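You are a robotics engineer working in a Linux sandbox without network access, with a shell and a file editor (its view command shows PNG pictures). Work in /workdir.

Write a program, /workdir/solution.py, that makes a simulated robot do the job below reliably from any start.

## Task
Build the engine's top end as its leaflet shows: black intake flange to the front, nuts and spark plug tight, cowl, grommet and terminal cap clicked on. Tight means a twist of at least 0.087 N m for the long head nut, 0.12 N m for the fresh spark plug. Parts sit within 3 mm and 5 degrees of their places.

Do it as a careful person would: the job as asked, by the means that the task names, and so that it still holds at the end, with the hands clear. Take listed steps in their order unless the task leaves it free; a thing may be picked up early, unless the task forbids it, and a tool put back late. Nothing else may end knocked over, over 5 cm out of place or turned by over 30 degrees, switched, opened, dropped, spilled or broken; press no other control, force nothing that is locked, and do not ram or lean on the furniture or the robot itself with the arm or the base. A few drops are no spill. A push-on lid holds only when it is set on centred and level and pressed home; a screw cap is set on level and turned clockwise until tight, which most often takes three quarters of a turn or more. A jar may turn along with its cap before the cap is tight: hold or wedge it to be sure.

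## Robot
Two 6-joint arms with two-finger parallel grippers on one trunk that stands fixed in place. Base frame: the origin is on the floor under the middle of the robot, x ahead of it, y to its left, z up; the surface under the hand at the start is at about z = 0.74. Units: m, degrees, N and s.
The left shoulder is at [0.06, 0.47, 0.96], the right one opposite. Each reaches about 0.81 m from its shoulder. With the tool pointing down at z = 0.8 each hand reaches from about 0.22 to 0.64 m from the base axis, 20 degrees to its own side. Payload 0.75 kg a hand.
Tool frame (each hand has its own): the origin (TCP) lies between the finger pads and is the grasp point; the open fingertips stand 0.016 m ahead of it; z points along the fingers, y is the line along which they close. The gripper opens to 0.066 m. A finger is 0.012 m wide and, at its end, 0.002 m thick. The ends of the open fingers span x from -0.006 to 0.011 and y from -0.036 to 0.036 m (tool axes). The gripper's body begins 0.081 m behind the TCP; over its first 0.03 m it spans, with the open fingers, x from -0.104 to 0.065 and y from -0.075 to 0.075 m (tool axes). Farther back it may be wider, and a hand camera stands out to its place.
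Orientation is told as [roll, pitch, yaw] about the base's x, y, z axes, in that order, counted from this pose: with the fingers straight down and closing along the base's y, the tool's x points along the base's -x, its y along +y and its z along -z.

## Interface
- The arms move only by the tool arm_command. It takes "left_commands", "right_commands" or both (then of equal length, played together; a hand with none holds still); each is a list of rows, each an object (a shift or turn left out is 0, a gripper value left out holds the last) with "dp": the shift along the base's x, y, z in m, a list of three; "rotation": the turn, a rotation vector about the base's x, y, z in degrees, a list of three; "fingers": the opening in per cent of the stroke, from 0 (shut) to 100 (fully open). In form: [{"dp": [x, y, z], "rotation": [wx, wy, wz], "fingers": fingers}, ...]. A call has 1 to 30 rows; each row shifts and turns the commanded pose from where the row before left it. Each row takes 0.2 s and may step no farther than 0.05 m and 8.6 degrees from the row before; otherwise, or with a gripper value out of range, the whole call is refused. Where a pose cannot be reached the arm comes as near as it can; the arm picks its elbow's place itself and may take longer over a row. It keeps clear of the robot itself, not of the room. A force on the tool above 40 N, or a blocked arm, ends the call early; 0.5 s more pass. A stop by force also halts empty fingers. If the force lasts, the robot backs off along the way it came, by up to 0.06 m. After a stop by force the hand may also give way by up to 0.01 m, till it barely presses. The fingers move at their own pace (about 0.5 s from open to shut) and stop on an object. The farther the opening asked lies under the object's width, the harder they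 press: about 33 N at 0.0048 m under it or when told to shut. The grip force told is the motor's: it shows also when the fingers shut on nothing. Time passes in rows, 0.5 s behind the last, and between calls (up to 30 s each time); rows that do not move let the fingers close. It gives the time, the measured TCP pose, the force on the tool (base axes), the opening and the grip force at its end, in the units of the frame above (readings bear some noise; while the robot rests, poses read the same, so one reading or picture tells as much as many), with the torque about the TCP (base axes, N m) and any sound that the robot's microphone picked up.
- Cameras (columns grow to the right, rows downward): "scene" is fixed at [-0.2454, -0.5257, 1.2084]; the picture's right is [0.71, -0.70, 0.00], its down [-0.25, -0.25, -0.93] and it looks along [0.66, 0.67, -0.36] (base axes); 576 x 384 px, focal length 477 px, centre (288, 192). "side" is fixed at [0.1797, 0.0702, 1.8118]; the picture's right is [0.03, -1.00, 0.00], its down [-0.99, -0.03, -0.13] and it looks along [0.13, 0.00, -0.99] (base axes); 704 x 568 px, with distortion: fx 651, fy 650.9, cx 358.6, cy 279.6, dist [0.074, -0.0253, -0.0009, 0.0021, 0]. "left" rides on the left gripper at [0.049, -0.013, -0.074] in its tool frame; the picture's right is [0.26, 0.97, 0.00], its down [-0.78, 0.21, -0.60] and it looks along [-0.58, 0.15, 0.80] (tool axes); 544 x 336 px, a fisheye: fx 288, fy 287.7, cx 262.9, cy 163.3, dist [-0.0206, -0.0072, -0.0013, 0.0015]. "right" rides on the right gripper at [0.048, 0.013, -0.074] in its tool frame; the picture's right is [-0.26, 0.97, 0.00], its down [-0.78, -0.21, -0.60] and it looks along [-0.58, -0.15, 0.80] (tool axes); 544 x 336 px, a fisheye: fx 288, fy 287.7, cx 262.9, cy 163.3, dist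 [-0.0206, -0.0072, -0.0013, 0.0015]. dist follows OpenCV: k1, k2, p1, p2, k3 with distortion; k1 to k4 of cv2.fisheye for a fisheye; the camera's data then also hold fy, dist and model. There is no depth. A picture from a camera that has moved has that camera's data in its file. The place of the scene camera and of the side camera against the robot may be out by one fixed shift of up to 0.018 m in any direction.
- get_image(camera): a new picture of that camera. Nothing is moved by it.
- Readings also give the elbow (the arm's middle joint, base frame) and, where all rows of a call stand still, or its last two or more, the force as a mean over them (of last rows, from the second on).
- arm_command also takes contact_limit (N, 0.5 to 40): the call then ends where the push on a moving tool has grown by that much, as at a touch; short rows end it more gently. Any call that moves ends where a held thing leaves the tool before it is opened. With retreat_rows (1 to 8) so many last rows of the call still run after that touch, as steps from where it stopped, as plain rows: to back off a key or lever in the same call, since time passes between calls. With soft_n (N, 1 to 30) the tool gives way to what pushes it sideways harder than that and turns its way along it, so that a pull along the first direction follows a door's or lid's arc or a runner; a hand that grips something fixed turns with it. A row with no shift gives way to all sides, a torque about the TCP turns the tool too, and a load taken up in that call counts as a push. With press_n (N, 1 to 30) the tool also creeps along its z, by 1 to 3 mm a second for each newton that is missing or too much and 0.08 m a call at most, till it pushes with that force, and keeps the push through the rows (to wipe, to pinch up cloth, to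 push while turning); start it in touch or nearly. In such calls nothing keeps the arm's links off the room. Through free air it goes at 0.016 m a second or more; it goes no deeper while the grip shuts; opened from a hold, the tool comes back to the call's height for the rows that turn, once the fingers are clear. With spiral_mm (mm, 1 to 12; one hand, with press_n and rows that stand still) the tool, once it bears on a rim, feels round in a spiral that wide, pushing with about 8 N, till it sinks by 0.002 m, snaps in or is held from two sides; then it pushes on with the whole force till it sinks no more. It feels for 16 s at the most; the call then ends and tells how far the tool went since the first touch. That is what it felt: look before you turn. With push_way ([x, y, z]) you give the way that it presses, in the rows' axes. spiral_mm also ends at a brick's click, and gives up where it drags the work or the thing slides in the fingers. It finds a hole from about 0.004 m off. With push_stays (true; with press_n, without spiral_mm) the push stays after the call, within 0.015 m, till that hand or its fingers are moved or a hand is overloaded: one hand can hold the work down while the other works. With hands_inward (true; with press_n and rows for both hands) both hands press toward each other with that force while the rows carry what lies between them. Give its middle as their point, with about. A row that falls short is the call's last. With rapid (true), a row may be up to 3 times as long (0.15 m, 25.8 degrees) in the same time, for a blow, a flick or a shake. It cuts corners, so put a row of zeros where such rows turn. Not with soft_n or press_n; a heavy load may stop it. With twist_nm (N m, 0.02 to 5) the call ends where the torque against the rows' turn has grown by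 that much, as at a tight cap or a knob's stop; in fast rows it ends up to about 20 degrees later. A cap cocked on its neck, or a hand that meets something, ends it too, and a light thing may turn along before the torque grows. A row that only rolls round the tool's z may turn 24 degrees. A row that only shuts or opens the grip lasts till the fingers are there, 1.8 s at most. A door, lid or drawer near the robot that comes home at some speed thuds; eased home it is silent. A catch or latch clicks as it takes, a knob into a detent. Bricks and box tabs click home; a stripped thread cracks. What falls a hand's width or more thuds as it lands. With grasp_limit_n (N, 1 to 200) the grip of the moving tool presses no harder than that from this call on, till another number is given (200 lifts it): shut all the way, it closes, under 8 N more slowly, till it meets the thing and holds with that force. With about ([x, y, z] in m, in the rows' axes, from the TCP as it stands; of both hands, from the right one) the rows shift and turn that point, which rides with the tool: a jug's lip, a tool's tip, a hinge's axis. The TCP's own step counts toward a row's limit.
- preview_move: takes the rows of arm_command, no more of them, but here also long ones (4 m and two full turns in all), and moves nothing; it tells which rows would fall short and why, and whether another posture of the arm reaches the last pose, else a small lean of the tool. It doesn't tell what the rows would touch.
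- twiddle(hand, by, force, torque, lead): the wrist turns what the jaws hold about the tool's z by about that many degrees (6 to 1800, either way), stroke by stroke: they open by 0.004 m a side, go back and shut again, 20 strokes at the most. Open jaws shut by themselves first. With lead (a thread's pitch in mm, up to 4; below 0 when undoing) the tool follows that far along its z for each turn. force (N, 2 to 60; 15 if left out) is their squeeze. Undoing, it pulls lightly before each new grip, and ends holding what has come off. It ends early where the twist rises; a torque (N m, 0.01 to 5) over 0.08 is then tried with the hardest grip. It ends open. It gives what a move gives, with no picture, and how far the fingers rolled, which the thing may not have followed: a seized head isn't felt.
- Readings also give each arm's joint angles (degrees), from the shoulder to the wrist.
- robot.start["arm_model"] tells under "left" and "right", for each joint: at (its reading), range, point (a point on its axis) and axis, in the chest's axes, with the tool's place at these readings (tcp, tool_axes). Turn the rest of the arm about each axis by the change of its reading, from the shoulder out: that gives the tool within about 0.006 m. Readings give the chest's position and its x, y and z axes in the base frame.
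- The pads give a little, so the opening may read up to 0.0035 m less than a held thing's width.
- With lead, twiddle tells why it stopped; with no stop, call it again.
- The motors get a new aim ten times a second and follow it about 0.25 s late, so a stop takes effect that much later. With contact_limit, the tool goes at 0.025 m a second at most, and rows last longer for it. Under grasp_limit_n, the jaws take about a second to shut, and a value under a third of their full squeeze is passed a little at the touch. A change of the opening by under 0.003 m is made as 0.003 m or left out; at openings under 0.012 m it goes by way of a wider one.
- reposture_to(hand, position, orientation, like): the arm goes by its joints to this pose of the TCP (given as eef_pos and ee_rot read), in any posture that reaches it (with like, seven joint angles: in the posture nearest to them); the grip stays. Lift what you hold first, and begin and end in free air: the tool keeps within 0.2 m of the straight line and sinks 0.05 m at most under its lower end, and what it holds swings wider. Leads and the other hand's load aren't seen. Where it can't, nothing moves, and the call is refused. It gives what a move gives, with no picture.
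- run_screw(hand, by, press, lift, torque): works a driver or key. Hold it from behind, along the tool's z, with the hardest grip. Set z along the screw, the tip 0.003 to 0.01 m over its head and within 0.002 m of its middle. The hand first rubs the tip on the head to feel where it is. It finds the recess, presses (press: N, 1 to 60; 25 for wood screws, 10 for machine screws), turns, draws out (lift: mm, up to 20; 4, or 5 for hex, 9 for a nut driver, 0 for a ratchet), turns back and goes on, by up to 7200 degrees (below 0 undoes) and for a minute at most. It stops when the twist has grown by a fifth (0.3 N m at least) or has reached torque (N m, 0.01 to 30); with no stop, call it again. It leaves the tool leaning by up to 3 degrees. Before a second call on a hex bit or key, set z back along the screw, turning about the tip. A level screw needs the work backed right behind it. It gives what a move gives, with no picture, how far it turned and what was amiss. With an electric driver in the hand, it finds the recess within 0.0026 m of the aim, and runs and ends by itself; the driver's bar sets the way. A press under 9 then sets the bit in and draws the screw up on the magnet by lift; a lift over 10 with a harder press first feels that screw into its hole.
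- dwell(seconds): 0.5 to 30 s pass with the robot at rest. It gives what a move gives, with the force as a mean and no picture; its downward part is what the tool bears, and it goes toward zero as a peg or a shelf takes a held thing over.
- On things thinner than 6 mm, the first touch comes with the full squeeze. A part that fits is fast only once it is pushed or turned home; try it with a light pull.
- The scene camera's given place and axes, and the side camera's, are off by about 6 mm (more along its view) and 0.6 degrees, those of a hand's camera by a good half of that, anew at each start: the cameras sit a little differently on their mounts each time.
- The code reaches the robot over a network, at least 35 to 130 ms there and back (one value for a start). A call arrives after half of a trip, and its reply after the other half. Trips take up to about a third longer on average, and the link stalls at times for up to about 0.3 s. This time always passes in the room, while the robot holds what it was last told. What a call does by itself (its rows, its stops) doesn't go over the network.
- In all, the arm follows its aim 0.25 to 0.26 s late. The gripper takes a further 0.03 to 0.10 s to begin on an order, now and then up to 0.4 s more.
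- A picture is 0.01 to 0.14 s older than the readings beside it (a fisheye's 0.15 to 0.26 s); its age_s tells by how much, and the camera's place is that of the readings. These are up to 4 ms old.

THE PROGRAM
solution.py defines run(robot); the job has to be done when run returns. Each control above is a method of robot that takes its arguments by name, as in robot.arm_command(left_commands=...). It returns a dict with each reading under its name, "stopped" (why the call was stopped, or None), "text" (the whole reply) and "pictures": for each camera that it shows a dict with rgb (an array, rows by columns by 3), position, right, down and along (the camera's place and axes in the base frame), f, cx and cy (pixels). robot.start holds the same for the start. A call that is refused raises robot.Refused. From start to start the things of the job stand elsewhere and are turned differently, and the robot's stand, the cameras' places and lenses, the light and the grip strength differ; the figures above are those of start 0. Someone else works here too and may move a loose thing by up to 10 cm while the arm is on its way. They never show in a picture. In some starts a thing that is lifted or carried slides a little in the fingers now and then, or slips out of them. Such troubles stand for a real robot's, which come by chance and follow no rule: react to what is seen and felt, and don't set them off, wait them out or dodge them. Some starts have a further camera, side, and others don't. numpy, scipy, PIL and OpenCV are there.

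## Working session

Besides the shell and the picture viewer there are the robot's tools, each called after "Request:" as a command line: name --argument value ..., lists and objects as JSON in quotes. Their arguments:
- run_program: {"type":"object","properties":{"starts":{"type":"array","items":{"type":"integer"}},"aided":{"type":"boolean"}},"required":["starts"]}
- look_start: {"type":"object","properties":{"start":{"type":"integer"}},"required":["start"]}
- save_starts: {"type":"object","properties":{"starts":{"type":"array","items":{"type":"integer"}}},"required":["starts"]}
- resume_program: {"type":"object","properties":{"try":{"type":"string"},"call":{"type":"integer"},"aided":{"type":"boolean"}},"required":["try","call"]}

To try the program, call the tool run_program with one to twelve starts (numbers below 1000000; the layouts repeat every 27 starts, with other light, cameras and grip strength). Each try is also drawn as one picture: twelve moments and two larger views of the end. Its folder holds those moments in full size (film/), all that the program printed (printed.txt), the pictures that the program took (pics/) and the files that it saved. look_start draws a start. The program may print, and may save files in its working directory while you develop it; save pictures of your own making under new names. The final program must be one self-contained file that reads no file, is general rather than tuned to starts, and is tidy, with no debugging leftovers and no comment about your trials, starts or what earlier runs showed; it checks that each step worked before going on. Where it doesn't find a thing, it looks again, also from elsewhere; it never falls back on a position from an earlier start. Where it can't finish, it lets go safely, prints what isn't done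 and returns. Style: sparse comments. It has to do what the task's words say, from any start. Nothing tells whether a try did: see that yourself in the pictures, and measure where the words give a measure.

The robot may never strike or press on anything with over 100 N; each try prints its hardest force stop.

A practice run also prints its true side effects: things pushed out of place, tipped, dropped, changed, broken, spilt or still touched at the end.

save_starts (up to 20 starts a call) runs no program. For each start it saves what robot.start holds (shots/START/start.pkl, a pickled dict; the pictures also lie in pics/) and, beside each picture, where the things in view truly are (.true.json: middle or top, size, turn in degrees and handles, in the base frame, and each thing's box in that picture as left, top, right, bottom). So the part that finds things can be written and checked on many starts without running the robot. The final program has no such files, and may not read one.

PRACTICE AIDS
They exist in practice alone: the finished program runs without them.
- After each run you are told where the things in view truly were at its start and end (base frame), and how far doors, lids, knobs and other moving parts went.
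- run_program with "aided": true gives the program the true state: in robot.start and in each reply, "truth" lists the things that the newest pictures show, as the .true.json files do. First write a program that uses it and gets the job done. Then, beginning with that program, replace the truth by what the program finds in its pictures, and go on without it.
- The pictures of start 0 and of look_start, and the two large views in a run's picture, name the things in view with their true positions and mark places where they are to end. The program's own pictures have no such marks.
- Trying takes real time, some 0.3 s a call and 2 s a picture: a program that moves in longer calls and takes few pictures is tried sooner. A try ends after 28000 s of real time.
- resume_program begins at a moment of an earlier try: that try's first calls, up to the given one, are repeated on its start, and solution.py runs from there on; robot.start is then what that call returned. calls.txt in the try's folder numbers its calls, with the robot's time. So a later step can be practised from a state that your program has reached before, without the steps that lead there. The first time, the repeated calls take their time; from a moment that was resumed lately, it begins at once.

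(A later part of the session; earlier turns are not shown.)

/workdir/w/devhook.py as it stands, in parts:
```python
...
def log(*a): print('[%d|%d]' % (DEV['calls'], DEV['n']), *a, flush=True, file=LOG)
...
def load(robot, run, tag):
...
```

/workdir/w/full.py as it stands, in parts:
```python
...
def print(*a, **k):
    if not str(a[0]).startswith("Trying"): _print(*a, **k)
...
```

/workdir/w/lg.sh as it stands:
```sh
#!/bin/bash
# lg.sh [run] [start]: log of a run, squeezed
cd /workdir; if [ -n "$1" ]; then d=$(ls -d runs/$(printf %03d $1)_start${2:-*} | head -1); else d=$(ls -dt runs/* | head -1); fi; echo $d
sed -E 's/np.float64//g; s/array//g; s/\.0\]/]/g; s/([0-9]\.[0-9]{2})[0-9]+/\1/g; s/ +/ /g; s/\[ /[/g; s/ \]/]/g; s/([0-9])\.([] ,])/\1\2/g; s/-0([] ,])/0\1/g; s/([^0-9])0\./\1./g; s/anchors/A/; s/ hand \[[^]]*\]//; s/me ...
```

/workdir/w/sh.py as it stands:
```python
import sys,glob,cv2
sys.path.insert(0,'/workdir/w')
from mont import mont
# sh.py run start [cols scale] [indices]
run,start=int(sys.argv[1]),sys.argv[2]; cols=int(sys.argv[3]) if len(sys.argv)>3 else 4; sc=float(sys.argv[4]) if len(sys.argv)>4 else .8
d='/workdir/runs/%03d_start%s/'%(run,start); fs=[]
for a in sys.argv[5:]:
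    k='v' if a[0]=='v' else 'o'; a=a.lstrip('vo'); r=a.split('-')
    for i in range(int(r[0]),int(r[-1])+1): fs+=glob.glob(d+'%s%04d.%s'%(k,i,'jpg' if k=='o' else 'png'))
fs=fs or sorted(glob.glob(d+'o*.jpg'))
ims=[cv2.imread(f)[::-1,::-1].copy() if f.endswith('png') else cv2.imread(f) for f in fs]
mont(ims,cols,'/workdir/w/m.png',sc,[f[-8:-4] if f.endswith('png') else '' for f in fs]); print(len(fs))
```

```bash
cd /workdir; cat > w/lr.sh <<'E'
#!/bin/bash
# lr.sh run start from to : log lines by call number
/workdir/w/lg.sh $1 $2 | awk -F'[[|]' -v a=$3 -v b=$4 'NR>1 && $2>=a && $2<=b' | grep -v "last look\|\] found" | awk '!(/ plan /&&p==substr($0,index($0," plan "))){print} / plan /{p=substr($0,index($0," plan "))}' | cut -c1-${5:-170}
E
chmod +x w/lr.sh; w/lr.sh 49 167 520 790
```

```text
[526|115] check head .68 [.6 -.1 .2] lean .2 yaw -180 TRUE[1 0 147] err[-.4 -.1 -.8] tilt 0
[526|115] === deliver 4 washer t=670 real 817
[526|115] plan washer right cost 11 direct 11 pick 11 way 13 w 14 tilt 18 
[537|117] examine washer right [((.93), ([-.42, -.52, -.03]), 1)] TRUE[-155 -203 16] err[-.8 -.2 -.2] tilt 0
[547|118] at grasp [-.7 -.4 -.7] pinch .0 F [-2 -2 2]
[548|118] gap 12.8 for 14 force 10.0
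[551|118] watch [200 20 -110 0] 51
[559|120] M .83/29 .74/27 A .74 .63 grip [-.6 -3.8 .1 -2.6 -.8 4.2] at [23.2 21.3 167] lean 3.8 gap 12.8 F [-4 -6 -1] TRUE[21 19 170] err[2.2 2.2 -2.2] tilt 1
[561|120] hover [0 .1 -.3 -.1 -.5 3.7]
[565|122] M .86/29 .50/26 A .64 .61 grip [1.1 1.5 -.2 -.3 -.1 .3] at [21.2 20.7 154.8] lean 1.3 gap 12.8 F [3 3 1] TRUE[19 19 159] err[2.2 1.7 -3.4] tilt 4
[569|124] M .62/29 .67/30 A .63 .61 grip [-.6 -24.7 .1 -.4 -.1 -1] at [20.2 20.2 154] lean 25.2 gap 12.5 F [4 5 0] TRUE[17 18 157] err[3 2 -2.3] tilt 13
[577|126] check washer .27 [.2 -.5 .4] lean .5 yaw 45 TRUE[15 11 148] err[5.2 8.5 -.5] tilt 180
[577|126] TROUBLE the washer is not on its seat
[577|126] === deliver 4 washer t=739 real 898
[588|128] examine washer right [((.91), ([-.64, -.39, -.01]), 0)] TRUE[-155 -247 16] err[-1 -.1 -.2] tilt 0
[598|129] at grasp [.1 0 -.6] pinch .0 F [-1 -1 2]
[599|129] gap 13.1 for 14 force 9.8
[602|129] watch [200 20 -110 0] 51
[610|131] M .82/28 .52/27 A .69 .65 grip [.2 -2.5 0 -2 -.3 2.8] at [21.7 21.3 170.5] lean 2.5 gap 12.5 F [3 4 0] TRUE[21 20 172] err[.7 1.3 -.7] tilt 0
[614|133] M .71/28 .32/28 A .65 .64 grip [-.2 .1 .1 0 -.1 .1] at [19.1 20.1 165] lean .3 gap 12.5 F [-5 -6 -2] TRUE[18 19 167] err[1.1 1.1 -1.2] tilt 2
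[616|133] hover [0 0 0 .4 -.1 3.1]
[620|135] M .76/25 .52/23 A .63 .62 grip [-.2 -3.7 .1 -1.5 -.1 2] at [21.7 22.1 152.8] lean 4.0 gap 12.5 F [3 3 2] TRUE[19 20 156] err[2.6 2 -2.4] tilt 1
[632|135] hover [.4 .5 -.1 -.9 1.2 2]
[636|137] M .68/28 .61/31 A .60 .66 grip [-.4 2.8 .1 1.9 .6 -3.3] at [17.6 19.4 157.9] lean 2.7 gap 12.5 F [6 7 0] TRUE[18 19 159] err[-.4 .4 -.3] tilt 3
[647|137] hover [.1 .1 -.1 .2 -.6 .2]
[651|139] M .90/21 .68/22 A .57 .65 grip [.1 -6.5 0 -2.1 -.5 2.6] at [22 22.1 151.4] lean 6.7 gap 12.5 F [5 6 2] TRUE[20 20 155] err[1.9 2 -2.8] tilt 6
[653|139] TROUBLE the right arm cannot reach that far
[659|139] set down [-.1 -.4 .4 1.4 .6 -.4] F [0 -1 1]
[663|139] === deliver 4 washer t=846 real 1033
[663|139] plan washer right cost 9 direct 9 pick 9 way 13 w 14 tilt 18 
[674|141] examine washer right [((.92), ([-.36, -.32, -.11]), 1)] TRUE[-155 -159 16] err[-.7 -.1 0] tilt 0
[674|141] plan washer right cost 8 direct 8 pick 8 way 13 w 14 tilt 18 
[690|142] at grasp [-.3 -.3 -.6] pinch .0 F [-1 -2 1]
[691|142] gap 13.4 for 14 force 9.2
[694|142] watch [200 20 -110 0] 51
[702|144] M .76/29 .61/28 A .69 .67 grip [.5 -3 -.1 -.6 -.4 1.6] at [21.7 20.3 171.3] lean 3.4 gap 13.4 F [1 1 2] TRUE[21 19 173] err[.7 1.3 -.9] tilt 1
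[706|146] M .55/29 .55/31 A .63 .66 grip [.1 2.4 .1 -.3 -.1 .2] at [19.2 19.9 165] lean 2.5 gap 13.4 F [-4 -4 0] TRUE[18 19 167] err[1.2 1 -1.2] tilt 3
[708|146] hover [0 0 -.2 0 -.1 3.6]
[712|148] M .73/22 .61/18 A .55 .64 grip [.4 -8.8 -.2 -1.3 -.3 2.3] at [22.3 22 150.6] lean 9.2 gap 13.4 F [2 1 6] TRUE[20 20 154] err[2.3 1.9 -2.6] tilt 5
[714|148] TROUBLE the right arm cannot reach that far
[721|148] set down [-.4 .2 -.1 -.8 -1.3 -2.1] F [-1 -2 2]
[725|148] === deliver 4 washer t=935 real 1176
[725|148] plan washer right cost 12 direct 12 pick 11 way 13 w 14 tilt 18 
[736|150] examine washer right [((.97), ([-.56, -.12, .2]), 1)] TRUE[-155 -291 16] err[-.9 .2 -.3] tilt 0
[736|150] plan washer right cost 11 direct 11 pick 11 way 13 w 14 tilt 18 
[746|151] at grasp [-.2 -.5 -.3] pinch .0 F [-2 0 2]
[747|151] gap 12.8 for 14 force 10.0
[750|151] watch [200 20 -110 0] 51
[758|153] M .61/28 .72/25 A .72 .66 grip [-.4 -5.1 .1 -1.9 -.6 4.2] at [23.1 21 167.5] lean 5.2 gap 12.5 F [5 6 -1] TRUE[21 19 171] err[2.1 1.9 -2.7] tilt 1
[766|153] hover [.4 .5 -.1 -.5 -.1 3.3]
[770|155] M .74/27 .86/14 A .65 .65 grip [-.8 -22.1 -.1 0 .1 -2.1] at [20 19.8 153.8] lean 22.3 gap 12.5 F [6 6 3] TRUE[18 18 157] err[1.8 1.6 -2.5] tilt 19
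[778|157] check washer .35 [.9 -.6 -.2] lean .6 yaw 46 TRUE[18 17 154] err[2.9 2.4 -7] tilt 61
[778|157] TROUBLE the washer is not on its seat
[778|157] === deliver 4 washer t=1010 real 1259
[789|159] examine washer right [((.92), ([-2.99, .99, .07]), 1)] TRUE[-156 -201 16] err[-1.2 -.2 -.1] tilt 0
```

```bash
cd /workdir; python w/sh.py 49 167 4 .9 119-122 130-133 152-155
```

```text
12
```

View /workdir/w/m.png

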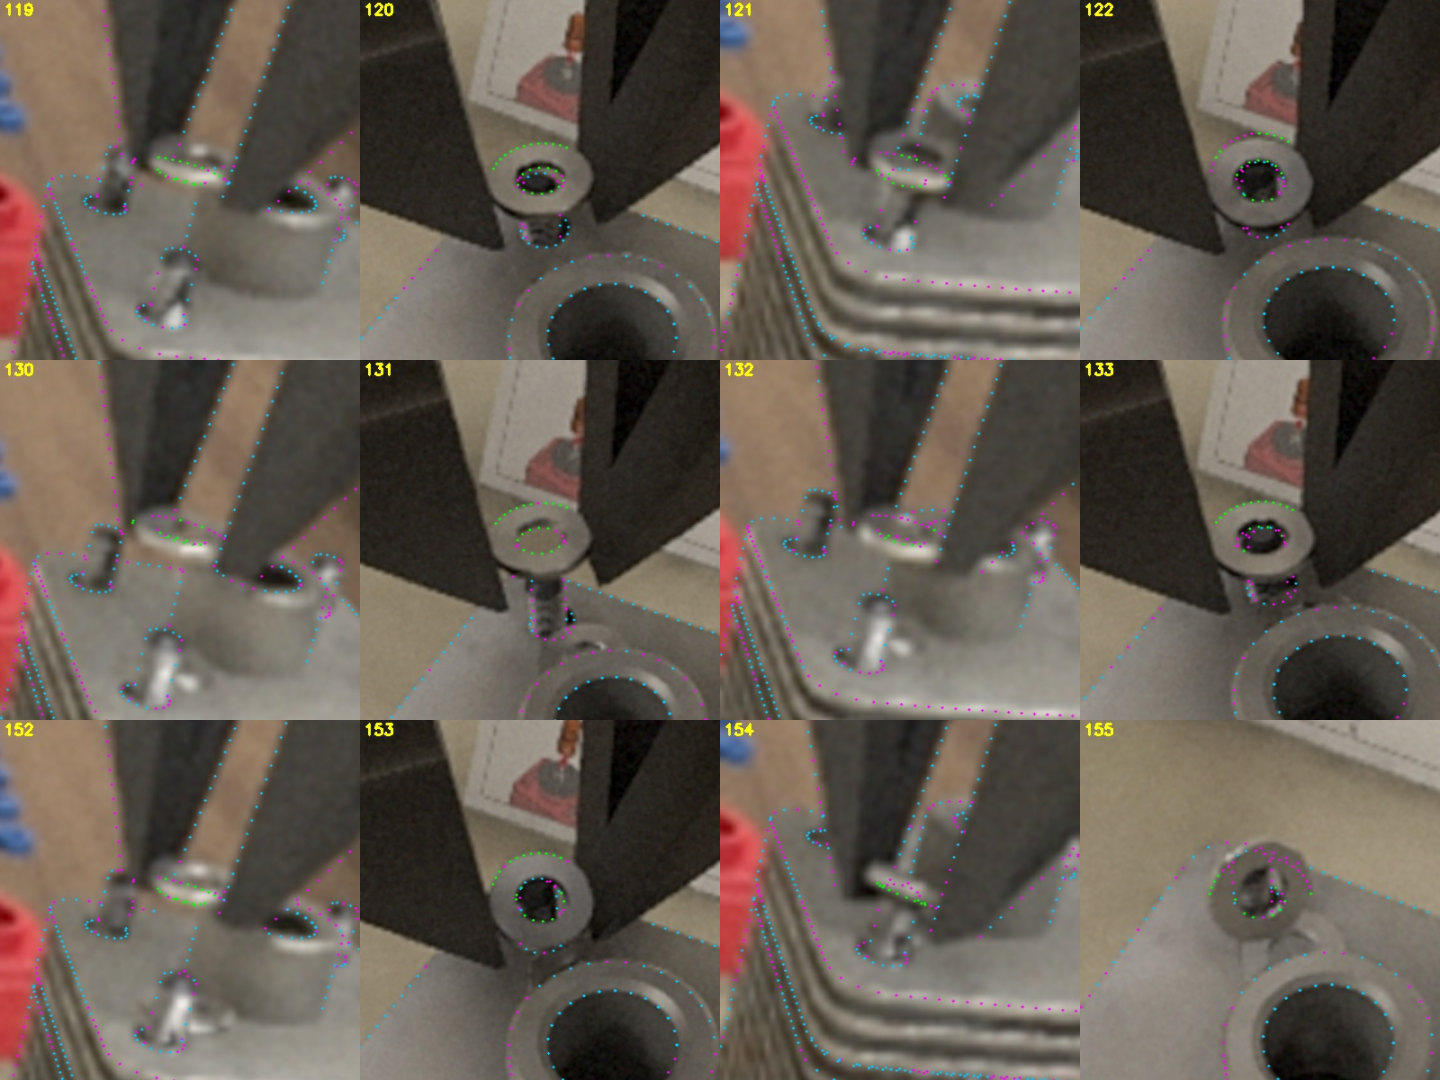

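```bash
cd /workdir; w/lr.sh 49 173 340 545 160| grep -v hover; w/lr.sh 49 173 700 742 200; python w/sh.py 49 173 6 .6 84-95
```

```text
[350|83] examine copper gasket left [((.94), ([.14, .31, .13]), 1)] TRUE[-135 180 16] err[-.1 .3 -.3] tilt 0
[350|83] plan copper gasket left cost 1 direct 1 pick 1 way 10 w 54 tilt 0 
[360|84] at grasp [1.5 -.7 .2] pinch .0 F [1 2 0]
[363|84] at grasp [-1.4 1 .1] pinch .0 F [-3 0 2]
[370|84] at grasp [-1.1 1.4 -.5] pinch .0 F [-2 1 2]
[373|84] at grasp [-1.2 .9 -.3] pinch .0 F [-1 2 2]
[374|84] gap 53.4 for 54 force 7.1
[377|84] watch [240 10 -3 -40] 58
[384|86] M .00/0 .71/185 A .00 .70 grip [0 .3 -1.7 2.3 .6 2.5] at [-3.5 .4 171.2] lean .4 gap 53.4 F [1 -2 0] TRUE[0 0 171] err[-3.5 .4 .7] yaw 2 tilt 0
[388|88] M .00/0 .70/192 A .00 .70 grip [-.3 .5 -.4 .4 -.3 .3] at [.1 -1.6 167.7] lean .2 gap 53.4 F [0 0 1] TRUE[5 -2 167] err[-4.9 .4 1.2] yaw 2 tilt 1
[396|90] M .00/0 .41/143 A .00 .61 grip [.1 -.6 -1.5 -4.2 -.4 1.8] at [4.2 -.7 147.3] lean .8 gap 50.3 F [-1 0 2] TRUE[5 0 158] err[-.8 -.7 -10.2] yaw 3 tilt 0
[396|90] TROUBLE the copper gasket does not show in the fingers
[403|90] set down [-.2 -.3 -.1 1.6 -.9 -.4] F [2 0 3]
[407|90] === deliver 2 copper gasket t=489 real 616
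[418|92] examine copper gasket left [((.97), ([2.83, -.26, .15]), 0)] TRUE[-132 180 16] err[.3 -.3 -.4] tilt 0
[434|93] at grasp [.5 .3 -.1] pinch .0 F [0 -1 2]
[435|93] gap 53.4 for 54 force 6.6
[438|93] watch [240 10 -3 -40] 58
[445|95] M .00/0 .69/185 A .00 .70 grip [-.1 0 -1.5 4 .6 2] at [-4.7 .4 171.4] lean .3 gap 53.4 F [-2 1 -2] TRUE[-1 0 171] err[-3.7 .4 .9] yaw 1 tilt 0
[450|97] M .00/0 .70/191 A .00 .69 grip [-.2 .4 -.5 -.4 -.2 .5] at [-.7 -.8 165.6] lean .4 gap 53.4 F [-4 3 -1] TRUE[4 -1 165] err[-4.7 .2 1.1] yaw 2 tilt 1
[458|99] M .00/0 .43/161 A .00 .64 grip [-.1 -.2 -.5 -.4 -1.4 .1] at [-.4 -1.3 148] lean .3 gap 50.3 F [2 -2 5] TRUE[5 0 158] err[-5.4 -1.3 -9.5] yaw 3 tilt 0
[462|101] M .00/0 .37/155 A .00 .60 grip [.4 -9.2 1.2 -.9 -.6 1] at [0 -1.5 140.2] lean 9.4 gap 49.0 F [2 -1 10] TRUE[5 0 158] err[-5 -1.5 -17.3] yaw 2 tilt 0
[462|101] TROUBLE the copper gasket does not show in the fingers
[473|101] set down [.1 .2 .4 .2 0 -1] F [-2 1 2]
[477|101] === deliver 2 copper gasket t=570 real 719
[488|103] examine copper gasket left [((.95), ([2.74, .89, .09]), 1)] TRUE[-133 181 16] err[.1 .4 -.4] yaw 90 tilt 0
[488|103] plan copper gasket left cost 2 direct 2 pick 1 way 31 w 54 tilt 0 
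[502|104] at grasp [.4 -.6 .3] pinch .0 F [0 -1 2]
[503|104] gap 53.4 for 54 force 6.7
[506|104] watch [240 10 87 -40] 47
[513|106] M .00/0 .72/186 A .00 .72 grip [.2 -.7 .4 -.8 .1 1.8] at [-.4 -.6 171.2] lean .7 gap 53.4 F [-5 3 0] TRUE[-1 0 171] err[.6 -.6 .7] yaw 90 tilt 1
[517|108] M .00/0 .69/191 A .00 .73 grip [-.7 -1.1 -.1 3.4 -.4 .2] at [0 2.3 165.2] lean 1.4 gap 53.4 F [0 -1 2] TRUE[0 1 165] err[0 1.3 .7] yaw -90 tilt 1
[525|110] M .00/0 .54/175 A .00 .72 grip [.6 .4 -2 -2.8 -.4 .4] at [-.3 -4.1 148.6] lean .9 gap 53.4 F [1 0 1] TRUE[0 -1 148] err[-.3 -3.1 1.1] yaw -88 tilt 1
[533|112] M .00/0 .50/177 A .00 .73 grip [5.3 -.5 .1 1.6 -.1 -4.2] at [-.9 -.2 154.5] lean 4.8 gap 51.3 F [1 -2 2] TRUE[0 1 154] err[-.8 -1.2 1] yaw -89 tilt 7
[538|114] M .00/0 .47/131 A .00 .68 grip [.6 -10.3 .3 1.3 .6 -.6] at [.6 0 149.6] lean 10.5 gap 49.0 F [2 -2 6] TRUE[0 0 152] err[.6 .1 -1.9] yaw 89 tilt 9
[538|114] TROUBLE the copper gasket sticks on its way down
[702|142] hover [0 .2 .3 0 .8 3.5]
[706|144] M .00/0 .64/190 A .00 .61 grip [-.1 .4 -.2 -.6 0 .2] at [.6 .7 158.6] lean .4 gap 49.3 F [-5 4 18] TRUE[3 1 158] err[-2.4 -.3 1.1] yaw -90 tilt 1
[715|144] hover [-.3 .2 .3 -.8 -1.2 4]
[719|146] M .00/0 .70/191 A .00 .60 grip [.3 .4 .4 -.2 0 .2] at [0 -1.8 158.8] lean .8 gap 49.3 F [-4 2 20] TRUE[2 -2 158] err[-2 .2 1.3] yaw 90 tilt 2
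[720|146] TROUBLE the copper gasket does not go on
[729|146] STOP reposture_to stopped (left hand): the force on the tool passed its limit at 44 N (the readings are from after the stop); the commanded pose is now the Md one []
[729|146] TROUBLE the left arm was stopped on its way
[729|146] STOPPED the copper gasket could not be fitted
[740|146] STOP reposture_to stopped (left hand): the force on the tool passed its limit at 50 N (the readings are from after the stop); the commanded pose is now the Md one []
[740|146] TROUBLE the left arm was stopped on its way
11
```

View /workdir/w/m.png

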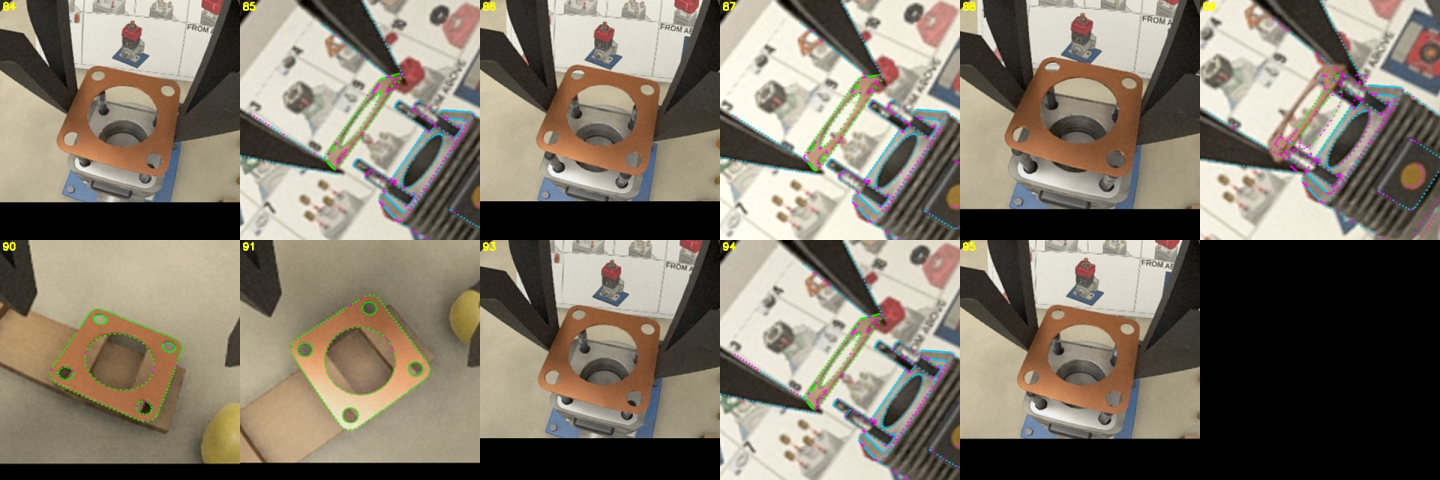

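```bash
cd /workdir; cat > w/tc.py <<'E'
import pickle,sys,numpy as np
np.set_printoptions(precision=1,suppress=True,linewidth=200)
def trace(run,start):
    out=[]
    with open('/workdir/runs/%03d_start%d/trace.pkl'%(run,start),'rb') as f:
        while 1:
            try: out.append(pickle.load(f))
            except EOFError: return out
if __name__=='__main__':
    run,start,a,b=map(int,sys.argv[1:5])
    for e in trace(run,start):
        if a<=e['call']<=b and e['name']!='dwell':
            tip=(e['hand']@[3,0,16.75,1])[:3]
            print(e['call'],e['name'][:3],e['side'][0],len(e['rows']),'t%.1f'%e['t'],'tip',tip,'q',np.round(e['q']).astype(int),'j5 %.0f'%e['joints'][5],'F',e['force'].round().astype(int),'gap %.1f'%e['gap'])
E
python w/tc.py 49 173 719 741; w/lr.sh 49 162 2370 2530 165 | cut -c1-165
```

```text
720 rep l 0 t833.3 tip [ -0.1  -1.7 142.5] q [-40  31  78  -2  65 -43] j5 65 F [ 0  0 -2] gap 49.0
721 rep l 0 t834.1 tip [ -0.5  -1.6 144.6] q [-41  31  78  -2  65 -43] j5 65 F [ 0  0 -3] gap 49.0
722 rep l 0 t834.9 tip [ -0.6  -1.2 150.1] q [-41  30  77  -2  66 -43] j5 66 F [ 0 -1 -3] gap 49.0
723 arm l 30 t842.3 tip [-74.5 130.3 151. ] q [-32  10 107  -7  66  91] j5 66 F [ 4 -3  0] gap 49.0
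724 arm l 18 t846.5 tip [-134.8  178.6   18.2] q [-28  19 129 -12  40 156] j5 40 F [1 0 2] gap 49.0
725 rep l 0 t847.3 tip [-134.4  179.5   17.8] q [-28  19 129 -12  40 156] j5 40 F [ 1 -1 -2] gap 49.0
726 rep l 0 t848.1 tip [-133.9  179.2    7. ] q [-28  20 129 -13  38 157] j5 38 F [1 1 4] gap 49.0
727 rep l 0 t848.9 tip [-133.5  179.1    6.7] q [-28  21 129 -13  37 157] j5 38 F [-7  7 24] gap 49.0
728 rep l 0 t849.7 tip [-133.9  179.2    7.1] q [-28  21 129 -13  38 157] j5 38 F [-1 -1  4] gap 49.0
729 rep l 0 t851.0 tip [-133.5  179.2    6.9] q [-28  21 129 -13  38 158] j5 38 F [-1  1  8] gap 49.0
730 arm l 1 t852.7 tip [-134.6  179.7   20.6] q [-28  18 129 -12  40 155] j5 40 F [ 2 -1 -3] gap 49.0
731 rep l 0 t853.5 tip [-134.2  179.2   18.3] q [-28  18 129 -12  40 156] j5 40 F [ 2 -1  2] gap 49.0
732 rep l 0 t854.3 tip [-135.   179.8    7. ] q [-28  20 129 -13  38 157] j5 38 F [-1  2  3] gap 49.0
733 rep l 0 t855.0 tip [-134.5  179.9    6.7] q [-28  20 129 -13  38 157] j5 38 F [-8  7 27] gap 49.0
734 rep l 0 t855.8 tip [-134.8  179.8    6.9] q [-28  20 129 -13  38 157] j5 38 F [-3  3 13] gap 49.0
735 rep l 0 t856.6 tip [-133.7  179.6    6.8] q [-28  21 129 -13  38 158] j5 38 F [-11   9  33] gap 49.0
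736 rep l 0 t857.4 tip [-134.6  179.6    6.9] q [-28  21 129 -13  38 157] j5 38 F [-3  2  9] gap 49.0
737 rep l 0 t858.2 tip [-134.   179.5    6.6] q [-28  21 129 -13  38 157] j5 38 F [-10   8  32] gap 49.0
738 rep l 0 t859.0 tip [-134.5  179.5    7. ] q [-28  21 129 -13  38 157] j5 38 F [-3  1  9] gap 49.0
739 rep l 0 t859.9 tip [-133.8  179.4    6.6] q [-28  21 129 -13  38 158] j5 38 F [-10   9  34] gap 49.0
740 rep l 0 t860.7 tip [-133.6  179.5    6.8] q [-28  21 129 -13  38 159] j5 38 F [-2  1  7] gap 49.0
741 arm l 1 t862.2 tip [-133.   179.5   20. ] q [-28  18 129 -12  40 156] j5 40 F [ 1  0 -3] gap 49.0
[2370|308] hover [0 -.3 .2 -.1 .5 3.7]
[2375|310] M .65/78 .66/80 A .54 .59 grip [.3 .8 0 1.5 -.1 -1.5] at [.8 -.3 158.5] lean .4 gap 17.5 F [-3 -6 1] TRUE[0 -1 180] err[.9 .8 1.1] tilt 0
[2387|310] hover [-.5 .4 -.3 .1 -3.1 2.5]
[2392|312] M .65/80 .68/82 A .55 .60 grip [-.1 .4 .1 2.1 0 1.4] at [.8 -.2 158.5] lean .3 gap 17.5 F [-11 -17 5] TRUE[0 -1 180] err[.9 .8 1.1] tilt 0
[2404|312] hover [1 -.6 -.1 1.7 3.9 9.3]
[2409|314] M .60/87 .69/103 A .56 .62 grip [-3 2.4 -3.8 4.9 .3 5] at [1.7 7.6 162.7] lean 1.1 gap 8.4 F [-2 -3 5] TRUE[1 7 184] err[1 .3 1.2] yaw -2 tilt 1
[2420|314] hover [.1 0 -.1 -.7 1.4 4.5]
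[2425|316] M .72/89 .67/102 A .52 .60 grip [-.9 .4 -.8 .2 .1 -.3] at [.7 3.6 162.7] lean .6 gap 8.4 F [-2 -4 2] TRUE[0 3 184] err[.7 .3 1.2] yaw -1 tilt 2
[2436|316] hover [.1 -.2 -.1 -.7 -.3 3.8]
[2441|318] M .71/89 .67/101 A .51 .60 grip [0 .1 -.1 0 0 -.1] at [1.4 3.4 162.7] lean .7 gap 8.4 F [-2 -5 2] TRUE[0 3 184] err[1.2 .2 1.2] yaw -1 tilt 2
[2448|318] hover [-.1 .2 -.1 .8 -.4 2.6]
[2453|320] M .76/82 .64/90 A .51 .59 grip [-1.4 1.6 -1.4 2 .1 -1.6] at [.5 -.2 158.6] lean 1.2 gap 8.4 F [-2 -4 -2] TRUE[0 -1 180] err[.9 .8 1.1] tilt 0
[2463|320] hover [.4 .4 -.2 -.2 .7 4.7]
[2468|322] M .76/94 .68/93 A .51 .60 grip [.9 .3 1.1 -.6 0 2.9] at [2.8 4.3 162.7] lean .7 gap 8.4 F [-2 -5 5] TRUE[2 4 184] err[.6 .2 1.3] tilt 2
[2471|322] hover [0 -.1 0 -.1 -1 3.8]
[2476|324] M .68/97 .59/108 A .56 .61 grip [-20.7 1.7 -27.5 -1 -.2 2.2] at [1.3 7.5 162.7] lean .8 gap 8.7 F [-1 -2 4] TRUE[1 7 184] err[.6 .5 1.2] yaw 1 tilt 0
[2477|324] TROUBLE the spark plug does not go on
[2491|324] set down [-.1 .3 -.4 -.5 -.2 .9] F [-1 -6 5]
[2496|324] === deliver 12 spark plug t=3667 real 4612
[2496|324] plan spark plug left cost 6 direct 6 pick 6 way 20 w 19.0 tilt 12 
[2507|326] examine spark plug left [((.75), ([.06, -.63, .31]), 0)] TRUE[-174 76 23] err[-.2 -.6 -.1] yaw 1 tilt 0
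[2507|326] plan spark plug left cost 7 direct 7 pick 6 way 20 w 19.0 tilt 12 
[2520|327] at grasp [-1.1 -.6 -.2] pinch .0 F [1 0 1]
[2521|327] gap 17.5 for 19.0 force 32.9
[2524|327] watch [240 10 8 0] 63
[2525|327] REFUSED the robot refused: it found no way there; nothing moved [83 24 92 -73 59 108]
[2526|327] TROUBLE the left arm has no free way
[2526|327] TROUBLE the left arm has no free way
[2526|327] TROUBLE the left arm has no free way
[2526|327] TROUBLE the left arm has no free way
[2526|327] TROUBLE the left arm has no free way
[2526|327] STOPPED the spark plug could not be fitted
```

```bash
cd /workdir; w/lr.sh 49 179 1230 1640 230 | grep -v "at grasp" | head -34; python w/tc.py 49 179 1400 1408
```

```text
[1232|193] watch [170 30 -85 -40] 62
[1240|195] M .70/20 .56/27 A .50 .71 grip [.5 3.1 -.8 3 -.5 3.8] at [21 -19.5 165.8] lean 3.0 gap 12.5 F [-4 -2 -2] TRUE[21 -18 168] err[0 -1.4 -1.4] tilt 1
[1244|195] hover [.1 0 0 .4 .1 3.8]
[1248|197] M .79/14 .35/20 A .53 .71 grip [.2 3.1 -.4 -.4 0 1.1] at [21.1 -19.6 150.7] lean 3.3 gap 12.5 F [1 1 1] TRUE[20 -20 153] err[1.1 .5 -1.5] tilt 4
[1256|199] check washer .67 [.3 .7 -.2] lean .1 yaw 60 TRUE[20 -20 148] err[.3 .7 -1] tilt 0
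[1256|199] === deliver 8 nut t=1651 real 1635
[1256|199] plan nut right cost 63 direct inf pick 5 way 21 w 10.0 tilt 18 stage [-174 4 0] lean 0
[1267|201] examine nut right [((.73), ([-.05, .36, -.12]), 0)] TRUE[-76 -237 8] err[.1 .1 -.1] yaw -2 tilt 0
[1280|202] gap 9.0 for 10.0 force 32.9
[1286|203] M .92/78 A .00 grip [-.9 .1 -1.2 -.6 -.2 .5] at [-174.1 6.1 22.2] lean .5 gap 9.0 F [-3 -4 0] TRUE[-174 5 30] err[0 1 .2] tilt 1
[1295|203] set down [.3 .1 -.2 .6 .4 -.2] F [-2 -3 4]
[1299|203] === deliver 8 nut t=1708 real 1684
[1299|203] plan nut left cost 21 direct 21 pick 19 way 26 w 10.0 tilt 48 
[1310|205] examine nut left [((.82), ([-.86, -.82, .46]), 1)] TRUE[-174 4 8] err[-.1 -.4 .5] yaw -3 tilt 0
[1310|205] plan nut left cost 22 direct 22 pick 20 way 26 w 10.0 tilt 48 
[1324|206] gap 9.0 for 10.0 force 33.2
[1326|206] watch [240 20 88 40] 80
[1333|208] M .78/89 .44/70 A .59 .63 grip [-2 -1 -.7 -.3 .3 0] at [19.5 17.8 174] lean 1.1 gap 9.0 F [-1 0 0] TRUE[19 17 182] err[.4 .7 0] yaw 2 tilt 0
[1338|210] M .82/89 .43/68 A .63 .63 grip [-1.2 -.5 -.2 .1 .1 -.4] at [20 20.7 164.7] lean .9 gap 9.0 F [7 -7 -2] TRUE[20 20 173] err[0 .6 -.3] yaw 3 tilt 1
[1340|210] hover [.5 -.5 -.5 0 .1 4.4]
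[1345|212] M .75/88 .60/110 A .61 .61 grip [1.6 0 1.4 .2 -.1 -.1] at [20.3 20.8 154] lean .3 gap 9.0 F [-8 4 0] TRUE[20 20 162] err[.3 .8 0] yaw 1 tilt 0
[1353|214] check nut .65 [.3 .4 6] lean .2 yaw -64 TRUE[20 20 162] err[.3 .5 -.1] tilt 0
[1353|214] best tool left 46 tilt 42
[1360|215] approach [0 .3 .1 -.9 -.2 .1]
[1475|215] strokes 42 .0 9.5 9.5 9.5 9.7 9.5 9.5 9.5 9.5 9.5 9.7 9.5 9.7 9.5 9.5 9.7 9.5 9.5 9.5 9.7 9.5 9.5 9.5 9.5 9.5 9.5 9.5 9.5 9.5 9.5 9.5 9.5 9.5 9.5 10.5 10.0 10.0 10.5 10.0 10.3 9.7 10.3
[1489|217] check nut .80 [.1 .3 0] lean .8 yaw 18 TRUE[20 20 156] err[.1 .2 -.1] yaw 1 tilt 0
[1489|217] === deliver 9 nut t=2076 real 2667
[1489|217] plan nut right cost 22 direct 22 pick 21 way 26 w 10.0 tilt 48 
[1498|219] examine nut right [((.73), ([.38, .42, -.01]), 1)] TRUE[-193 -153 8] err[-.2 .2 -.1] tilt 0
[1518|220] gap 9.0 for 10.0 force 33.6
[1520|220] watch [200 30 -102 -40] 56
[1528|222] M .78/90 .68/132 A .62 .72 grip [.7 3.9 -.1 1 -.3 1.1] at [-19.7 -20.3 170] lean 4.0 gap 9.0 F [7 4 0] TRUE[-20 -20 178] err[.4 .2 0] yaw -1 tilt 0
[1533|224] M .76/92 .66/136 A .50 .75 grip [.3 -3.7 .4 -.6 -.1 1] at [-20.3 -19 166.4] lean 3.8 gap 9.0 F [6 6 -2] TRUE[-21 -20 174] err[.6 .5 .4] yaw -1 tilt 4
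[1541|224] hover [-.1 -.2 -.1 .4 -.3 4.7]
1400 arm l 5 t1875.2 tip [ 22.5  19.  160.8] q [-41  46  56  20  37 -29] j5 37 F [ 7 -6 -1] gap 9.5
1401 arm l 14 t1878.8 tip [ 21.7  18.6 159.5] q [-46  56  37  35  57 -57] j5 57 F [-6  6  0] gap 19.5
1402 rep l 0 t1879.7 tip [ 21.8  21.5 159.4] q [-46  56  37  35  58 -56] j5 58 F [ 8 -7 -2] gap 19.5
1403 arm l 8 t1882.9 tip [ 20.1  19.  158.8] q [-34  47  55 -20  37  30] j5 38 F [-9  6  0] gap 9.5
1404 arm l 10 t1885.6 tip [ 21.3  19.6 160.1] q [-46  56  37  35  57 -57] j5 57 F [-5  5  0] gap 19.5
1405 arm l 5 t1888.2 tip [ 22.4  19.2 157.8] q [-42  47  55  20  37 -30] j5 37 F [ 8 -8 -1] gap 9.7
1406 arm l 14 t1891.8 tip [ 21.6  19.7 158.6] q [-46  56  37  34  58 -56] j5 58 F [-5  6  0] gap 20.0
1407 rep l 0 t1892.7 tip [ 22.3  20.6 157.2] q [-46  56  37  35  57 -57] j5 57 F [ 2 -2 -2] gap 20.0
1408 arm l 8 t1895.5 tip [ 21.1  17.7 159.4] q [-34  47  55 -20  37  31] j5 37 F [-5  3 -1] gap 9.5
```

```bash
cd /workdir; for s in 179 170 162 164; do echo S$s; w/lr.sh 49 $s 440 1500 200 | awk '/=== deliver 8/{exit} / plan washer/{p=$4" "$6" w"$12" t"$16; if($17) p=p" S"} /examine washer/{e=substr($0,index($0,"TRUE"))} /at grasp/{g=substr($0,index($0,"grasp")+6)} / gap .* for 14/{print $1,p,e,g,$3}' | cut -c1-150; done
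```

```text
S179
[602|120] right 37 w19 t54 TRUE[-155 -291 16] err[-.4 .1 0] tilt 0 [.6 1 -2] pinch 2.0 F [-2 -1 2] 18.2
[636|123] right 38 w19 t54 TRUE[-155 -291 16] err[-.6 -.2 .7] tilt 0 [.3 .5 -1.3] pinch 2.0 F [-1 -1 1] 18.0
[674|126] right 39 w19 t54 TRUE[-155 -291 16] err[-.3 0 0] tilt 0 [1 1 1.9] pinch 2.0 F [-4 -4 10] 16.3
[699|129] right 36 w19 t54 TRUE[-155 -291 16] err[-.4 .1 .5] tilt 0 [.8 .1 -1.6] pinch 2.0 F [-3 -3 3] 18.5
[737|132] right 38 w19 t54 TRUE[-155 -291 16] err[-.5 .1 .6] tilt 0 [1.8 2.7 1.4] pinch .0 F [-1 -2 2] 12.5
[792|143] right 20 w16 t36 TRUE[-155 -247 16] err[-.3 0 .1] tilt 0 [.8 .8 -.8] pinch 2.0 F [-4 -4 4] 19.0
[817|146] right 20 w16 t36 TRUE[-155 -247 16] err[-.3 .1 .1] tilt 0 [.5 0 -1.7] pinch 2.0 F [-1 -2 2] 18.7
[846|149] right 19 w16 t36 TRUE[-155 -247 16] err[-.3 0 .6] tilt 0 [.4 1 .2] pinch .0 F [-2 -2 2] 13.5
[905|160] right 37 w18 t48 TRUE[-155 -159 16] err[-.3 .2 0] tilt 0 [.3 .4 -1.5] pinch 2.0 F [-2 -2 2] 18.2
[934|163] right 37 w18 t48 TRUE[-155 -159 16] err[-.2 0 .4] tilt 0 [.5 .3 -2.3] pinch 2.0 F [-2 -4 2] 20.3
[962|166] right 36 w18 t48 TRUE[-155 -159 16] err[-.4 -.1 .6] tilt 0 [.6 .3 -1.6] pinch 2.0 F [-3 -3 3] 18.5
[998|169] right 36 w18 t48 TRUE[-155 -159 16] err[-.3 -.2 .6] tilt 0 [.7 1.1 1.6] pinch 2.0 F [-5 -6 8] 16.5
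[1038|172] right 36 w18 t48 TRUE[-155 -159 16] err[-.3 -.1 .4] tilt 0 [-.2 -.4 -2] pinch 2.0 F [0 -2 2] 18.5
[1065|175] right 36 w18 t48 TRUE[-155 -159 16] err[-.4 -.1 .6] tilt 0 [.6 .2 -1.8] pinch 2.0 F [-2 -3 2] 18.7
[1092|178] right 44 w19 t54 TRUE[-155 -159 16] err[-.3 0 .5] tilt 0 [.5 -.2 -2.3] pinch 2.0 F [-2 -3 2] 18.5
[1134|183] right 44 w19 t54 TRUE[-155 -159 16] err[-.1 -.5 -.2] tilt 0 [.3 .6 -1.6] pinch 2.0 F [-2 -3 2] 17.7
[1176|188] right 43 w19 t54 TRUE[-155 -159 16] err[-.4 .1 .4] tilt 0 [-.4 -.3 -2.6] pinch 2.0 F [-2 -4 2] 17.7
[1229|193] right 43 w19 t54 TRUE[-155 -159 16] err[0 .2 -.1] tilt 0 [.4 .5 1.4] pinch 2.0 F [-5 -6 7] 16.0
S170
[496|105] right 18 w16 t36 TRUE[-155 -247 16] err[-.3 -.2 .1] tilt 0 [0 .1 -2.3] pinch 2.0 F [-1 -2 2] 18.8
[521|108] right 17 w16 t36 TRUE[-155 -247 16] err[-.3 -.3 .5] tilt 0 [0 -.4 -1.4] pinch 2.0 F [-1 -1 2] 18.8
[553|111] right 18 w16 t36 TRUE[-155 -247 16] err[-.5 -.3 .6] tilt 0 [.1 -.4 -1.9] pinch 2.0 F [-2 -3 1] 19.3
[580|114] right 18 w16 t36 TRUE[-155 -247 16] err[-.3 -.2 .5] tilt 0 [.6 .3 -1.8] pinch 2.0 F [-1 -1 2] 18.8
[603|117] right 18 w16 t36 TRUE[-155 -247 16] err[-.2 -.1 .1] tilt 0 [.1 .2 -.3] pinch .0 F [-3 -2 2] 12.9
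[675|126] right 19 w16 t36 TRUE[-159 -246 16] err[0 .3 .1] tilt 0 [-.1 -.3 -.6] pinch .0 F [-1 -1 2] 12.9
[733|137] right 8 w13 t18 TRUE[-155 -203 16] err[-.5 .1 .2] tilt 0 [.5 .2 -.1] pinch .0 F [-1 -1 1] 13.4
[807|150] right 52 w25 t18 TRUE[-161 -172 7] err[-.3 .5 0] tilt 0 [.3 -.4 0] pinch 2.0 F [-4 -6 9] 12.3
[837|153] right 52 w31 t18 TRUE[-151 -278 7] err[-.1 -.1 0] tilt 0 [.6 -.4 .2] pinch .0 F [1 1 2] 12.3
[912|162] right 51 w31 t18 TRUE[-149 -277 7] err[-.8 0 .1] tilt 0 [2.2 1.2 .7] pinch 2.0 F [-2 -5 12] 12.3
S162
[480|109] right 15 w15 t30 TRUE[-155 -203 16] err[-.6 -.2 0] tilt 0 [-.6 .5 .6] pinch .0 F [-1 -2 2] 12.9
[560|120] left 66 w32 t24 TRUE[-159 -171 7] err[0 -.4 -.2] tilt 0 [.8 -.8 .4] pinch 2.0 F [0 2 3] .0
[596|125] right 63 w28 t0 S TRUE[-158 -179 7] err[-.5 0 -.2] tilt 0 [-.7 -1.1 0] pinch 2.0 F [-3 -5 9] 18.6
[619|128] right 63 w28 t0 S TRUE[-158 -179 7] err[-.8 .2 -.1] tilt 0 [-.7 -.8 -.3] pinch 2.0 F [-5 -6 11] 12.5
[655|132] right 15 w15 t30 TRUE[-156 -158 16] err[-.9 -.6 -.2] tilt 0 [-.3 .3 -1] pinch .0 F [-2 -2 1] 13.7
[716|141] right 15 w15 t30 TRUE[-152 -159 16] err[-.9 0 0] tilt 0 [.1 .9 -1.3] pinch 2.0 F [-1 -2 0] 17.9
[746|144] right 6 w12 t12 TRUE[-152 -159 16] err[-1 0 0] tilt 0 [-.3 -.7 -.6] pinch .0 F [-1 -1 1] 13.3
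[801|155] right 44 w30 t12 TRUE[-155 -281 11] err[-.5 -.9 -.1] tilt 43 [.8 .8 -.3] pinch .0 F [-1 -2 1] .0
[832|158] right 43 w30 t12 TRUE[-156 -235 7] err[-1.1 -.4 -.3] tilt 0 [-.3 -.5 .2] pinch 2.0 F [-4 -6 13] 20.9
[856|161] right 40 w30 t12 TRUE[-156 -235 7] err[-1.1 -.5 -.3] tilt 0 [-.6 -.1 -.2] pinch 2.0 F [-5 -6 13] 20.9
[884|164] right 45 w30 t12 TRUE[-156 -235 7] err[-1 -.5 -.3] tilt 0 [1 .8 .2] pinch 2.0 F [-2 -6 11] 12.5
[956|173] right 33 w30 t12 TRUE[-64 -216 1] err[-1.1 -.3 -.3] tilt 0 [.3 -.4 .7] pinch 2.0 F [-8 -8 12] 12.5
[987|176] right 81 w31 t18 TRUE[-151 -280 7] err[-.8 .2 -.1] tilt 0 [1 -.4 -.1] pinch 2.0 F [-6 -10 18] 12.5
[1029|183] right 105 w27 t6 S TRUE[-134 -277 1] err[-1.4 -.8 -.4] tilt 0 [-.1 -.7 .1] pinch 2.0 F [-4 -6 14] 12.5
[1088|190] right 99 w27 t6 S TRUE[-134 -275 1] err[-1.5 -1.3 -.5] tilt 0 [-.6 -.9 .5] pinch 2.0 F [-5 -6 16] 12.5
[1130|197] right 92 w27 t6 S TRUE[-133 -274 1] err[-2.2 -1.5 -.4] tilt 0 [.4 .3 -.2] pinch 2.0 F [-3 -3 9] 12.5
[1190|206] right 92 w27 t6 S TRUE[-133 -271 1] err[-2.3 -1.6 -.5] tilt 0 [-.9 -.8 0] pinch 2.0 F [-5 -5 13] 12.5
[1248|213] right 48 w31 t18 TRUE[-44 -200 1] err[-1.8 -.8 -.7] tilt 180 [.5 -.5 .3] pinch 2.0 F [-6 -6 11] 12.2
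[1305|218] right 47 w31 t18 TRUE[41 -182 1] err[-1.2 -.8 -.6] tilt 180 [-.5 .2 .5] pinch 2.0 F [-6 -5 9] 12.5
[1363|223] right 50 w31 t18 TRUE[41 -181 1] err[-1.2 -.8 -.6] tilt 180 [.3 1.3 .6] pinch 2.0 F [-6 -5 6] 12.2
[1407|226] right 85 w31 t18 TRUE[-133 -269 1] err[-2.5 -1.1 -.5] tilt 0 [-.5 0 .4] pinch 2.0 F [-7 -7 18] 12.2
S164
[591|111] right 22 w16 t36 TRUE[-155 -291 16] err[-.9 -.4 -.2] tilt 0 [-.4 .3 -1.6] pinch 2.0 F [-2 -2 1] 13.3
[683|128] right 17 w16 t36 TRUE[-155 -203 16] err[-.9 -.4 0] tilt 0 [-.2 .4 -.5] pinch .0 F [-3 -1 2] 12.6
[727|133] right 19 w16 t36 TRUE[-152 -202 16] err[-.5 -.5 -.2] tilt 0 [-.5 .3 -.3] pinch .0 F [-2 -2 1] 13.3
[782|144] right 13 w14 t24 TRUE[-155 -159 16] err[-.7 .1 -.3] tilt 0 [.4 -.5 -.5] pinch .0 F [-2 -2 1] 12.6
[844|155] right 64 w32 t24 TRUE[-152 -235 7] err[-.6 -.1 -.1] tilt 0 [-.2 0 0] pinch 2.0 F [-6 -5 13] .0
[885|158] right 53 w32 t24 TRUE[-146 -228 7] err[-1.4 -.2 -.3] tilt 0 [.6 -1.1 .1] pinch 2.0 F [-5 -6 11] 12.6
```

```bash
cd /workdir; cat > w/slips.py <<'E'
import sys,glob,re; sys.path.insert(0,'/workdir/w')
from tc import *
run=int(sys.argv[1])
for d in sorted(glob.glob('/workdir/runs/%03d_start*'%run)):
    s=int(d.split('start')[-1]); T={e['call']:e for e in trace(run,s)}; g=None
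    for l in open(d+'/log.txt'):
        m=re.match(r'\[(\d+)\|',l)
        if not m: continue
        c=int(m[1])
        if ' gap ' in l and ' for ' in l: g=c
        if 'slipped' in l:
            e=T[c]; p=T[max(k for k in T if k<c)]; f=lambda e:(e['hand']@[3,0,16.75,1])[:3].round().astype(int)
            print(s,c,l.split()[3],'+%d'%(c-g),e['name'][:3],len(e['rows']),f(p),'->',f(e),'gap %.1f->%.1f'%(p['gap'],e['gap']),str(e['stopped'])[8:18])
E
python w/slips.py 49; python w/tc.py 49 162 985 988;  python w/tc.py 49 162 1027 1030; python w/tc.py 49 162 954 962
```

```text
162 962 washer +6 arm 17 [-117  -15  192] -> [ -32 -156   88] gap 66.1->0.0 in row 4 (
162 988 washer +1 rep 0 [-148 -275    8] -> [-149 -274   11] gap 12.5->0.0 (right han
162 1030 washer +1 rep 0 [-132 -276    0] -> [-133 -276    3] gap 12.5->0.0 (right han
162 1089 washer +1 rep 0 [-133 -275    0] -> [-133 -275    3] gap 12.5->0.0 (right han
162 1131 washer +1 rep 0 [-134 -272    0] -> [-133 -272    4] gap 12.5->0.0 (right han
162 1191 washer +1 rep 0 [-134 -269    0] -> [-135 -269    2] gap 12.5->0.0 (right han
162 1365 washer +2 rep 0 [  43 -180    6] -> [  43 -180    6] gap 9.1->0.0 (right han
162 1425 washer +18 rep 0 [ 22 -18 157] -> [ 21 -17 173] gap 9.9->0.0 (right han
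162 1535 nut +46 rep 0 [ 19  21 166] -> [ 22  19 187] gap 9.1->0.0 (right han
164 890 washer +5 arm 21 [  1  65 207] -> [-18 -15 178] gap 65.8->0.0 in row 21 
164 1773 nut +6 arm 30 [ -68 -239  143] -> [ -90 -172  104] gap 10.5->0.0 in row 29 
170 808 washer +1 rep 0 [-160 -174    8] -> [-161 -175   11] gap 12.3->0.0 (right han
170 838 washer +1 rep 0 [-150 -275    8] -> [-151 -274   11] gap 12.3->0.0 (right han
985 rep r 0 t1251.6 tip [-151.7 -277.    12.9] q [ 38  17 136  34  20 -84] j5 20 F [-1 -1  1] gap 21.3
986 rep r 0 t1252.4 tip [-150.9 -277.4    7.9] q [ 38  18 136  36  19 -87] j5 19 F [ -6 -10  18] gap 22.4
987 arm r 2 t1255.3 tip [-148.2 -275.2    7.9] q [ 38  18 136  37  18 -87] j5 18 F [-1 -1  8] gap 12.5
988 rep r 0 t1256.6 tip [-148.6 -274.2   11. ] q [ 38  18 136  36  19 -87] j5 19 F [0 1 1] gap 0.0
1027 rep r 0 t1312.3 tip [-134.5 -277.5    5.3] q [ 41  25 120   4  38  37] j5 38 F [0 0 2] gap 21.3
1028 rep r 0 t1313.1 tip [-135.4 -278.3    0.3] q [ 41  26 120   4  38  37] j5 38 F [-4 -6 14] gap 21.3
1029 arm r 2 t1315.9 tip [-132.1 -275.6    0.4] q [ 41  26 120   4  37  36] j5 37 F [-1  0 12] gap 12.5
1030 rep r 0 t1317.2 tip [-132.9 -275.7    3.2] q [ 40  25 120   4  38  36] j5 38 F [1 1 0] gap 0.0
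954 rep r 0 t1198.6 tip [ -62.8 -214.8    5.6] q [ 43  29 113  -2  25  -2] j5 25 F [1 1 2] gap 21.3
955 rep r 0 t1199.4 tip [ -63.1 -215.     1.4] q [ 43  30 112  -2  25  -3] j5 25 F [-8 -8 12] gap 21.3
956 arm r 2 t1200.9 tip [ -60.5 -210.7    1.5] q [ 43  30 112  -2  24  -2] j5 25 F [-2 -1  4] gap 12.5
957 rep r 0 t1201.7 tip [ -61.8 -210.8    4.4] q [ 43  30 112  -2  25  -3] j5 25 F [ 1  2 -3] gap 12.5
958 rep r 0 t1202.5 tip [ -61.9 -211.7   26.3] q [ 43  27 112  -2  29  -2] j5 29 F [ 0  0 -3] gap 12.5
959 rep r 0 t1203.4 tip [ -59.9 -210.6   52.5] q [ 43  23 111  -2  33  -2] j5 33 F [ 0  0 -2] gap 12.5
960 arm l 15 t1207.6 tip [-119.9  -14.5  192.2] q [-80  29  91  64  67 -73] j5 67 F [-1  4  1] gap 66.1
961 rep l 0 t1208.4 tip [-117.2  -15.   192.2] q [-80  29  91  64  67 -73] j5 67 F [-1  4  0] gap 66.1
962 arm r 17 t1210.6 tip [ -31.7 -156.4   88.3] q [46 27 95 -3 44  1] j5 44 F [1 1 0] gap 0.0
```

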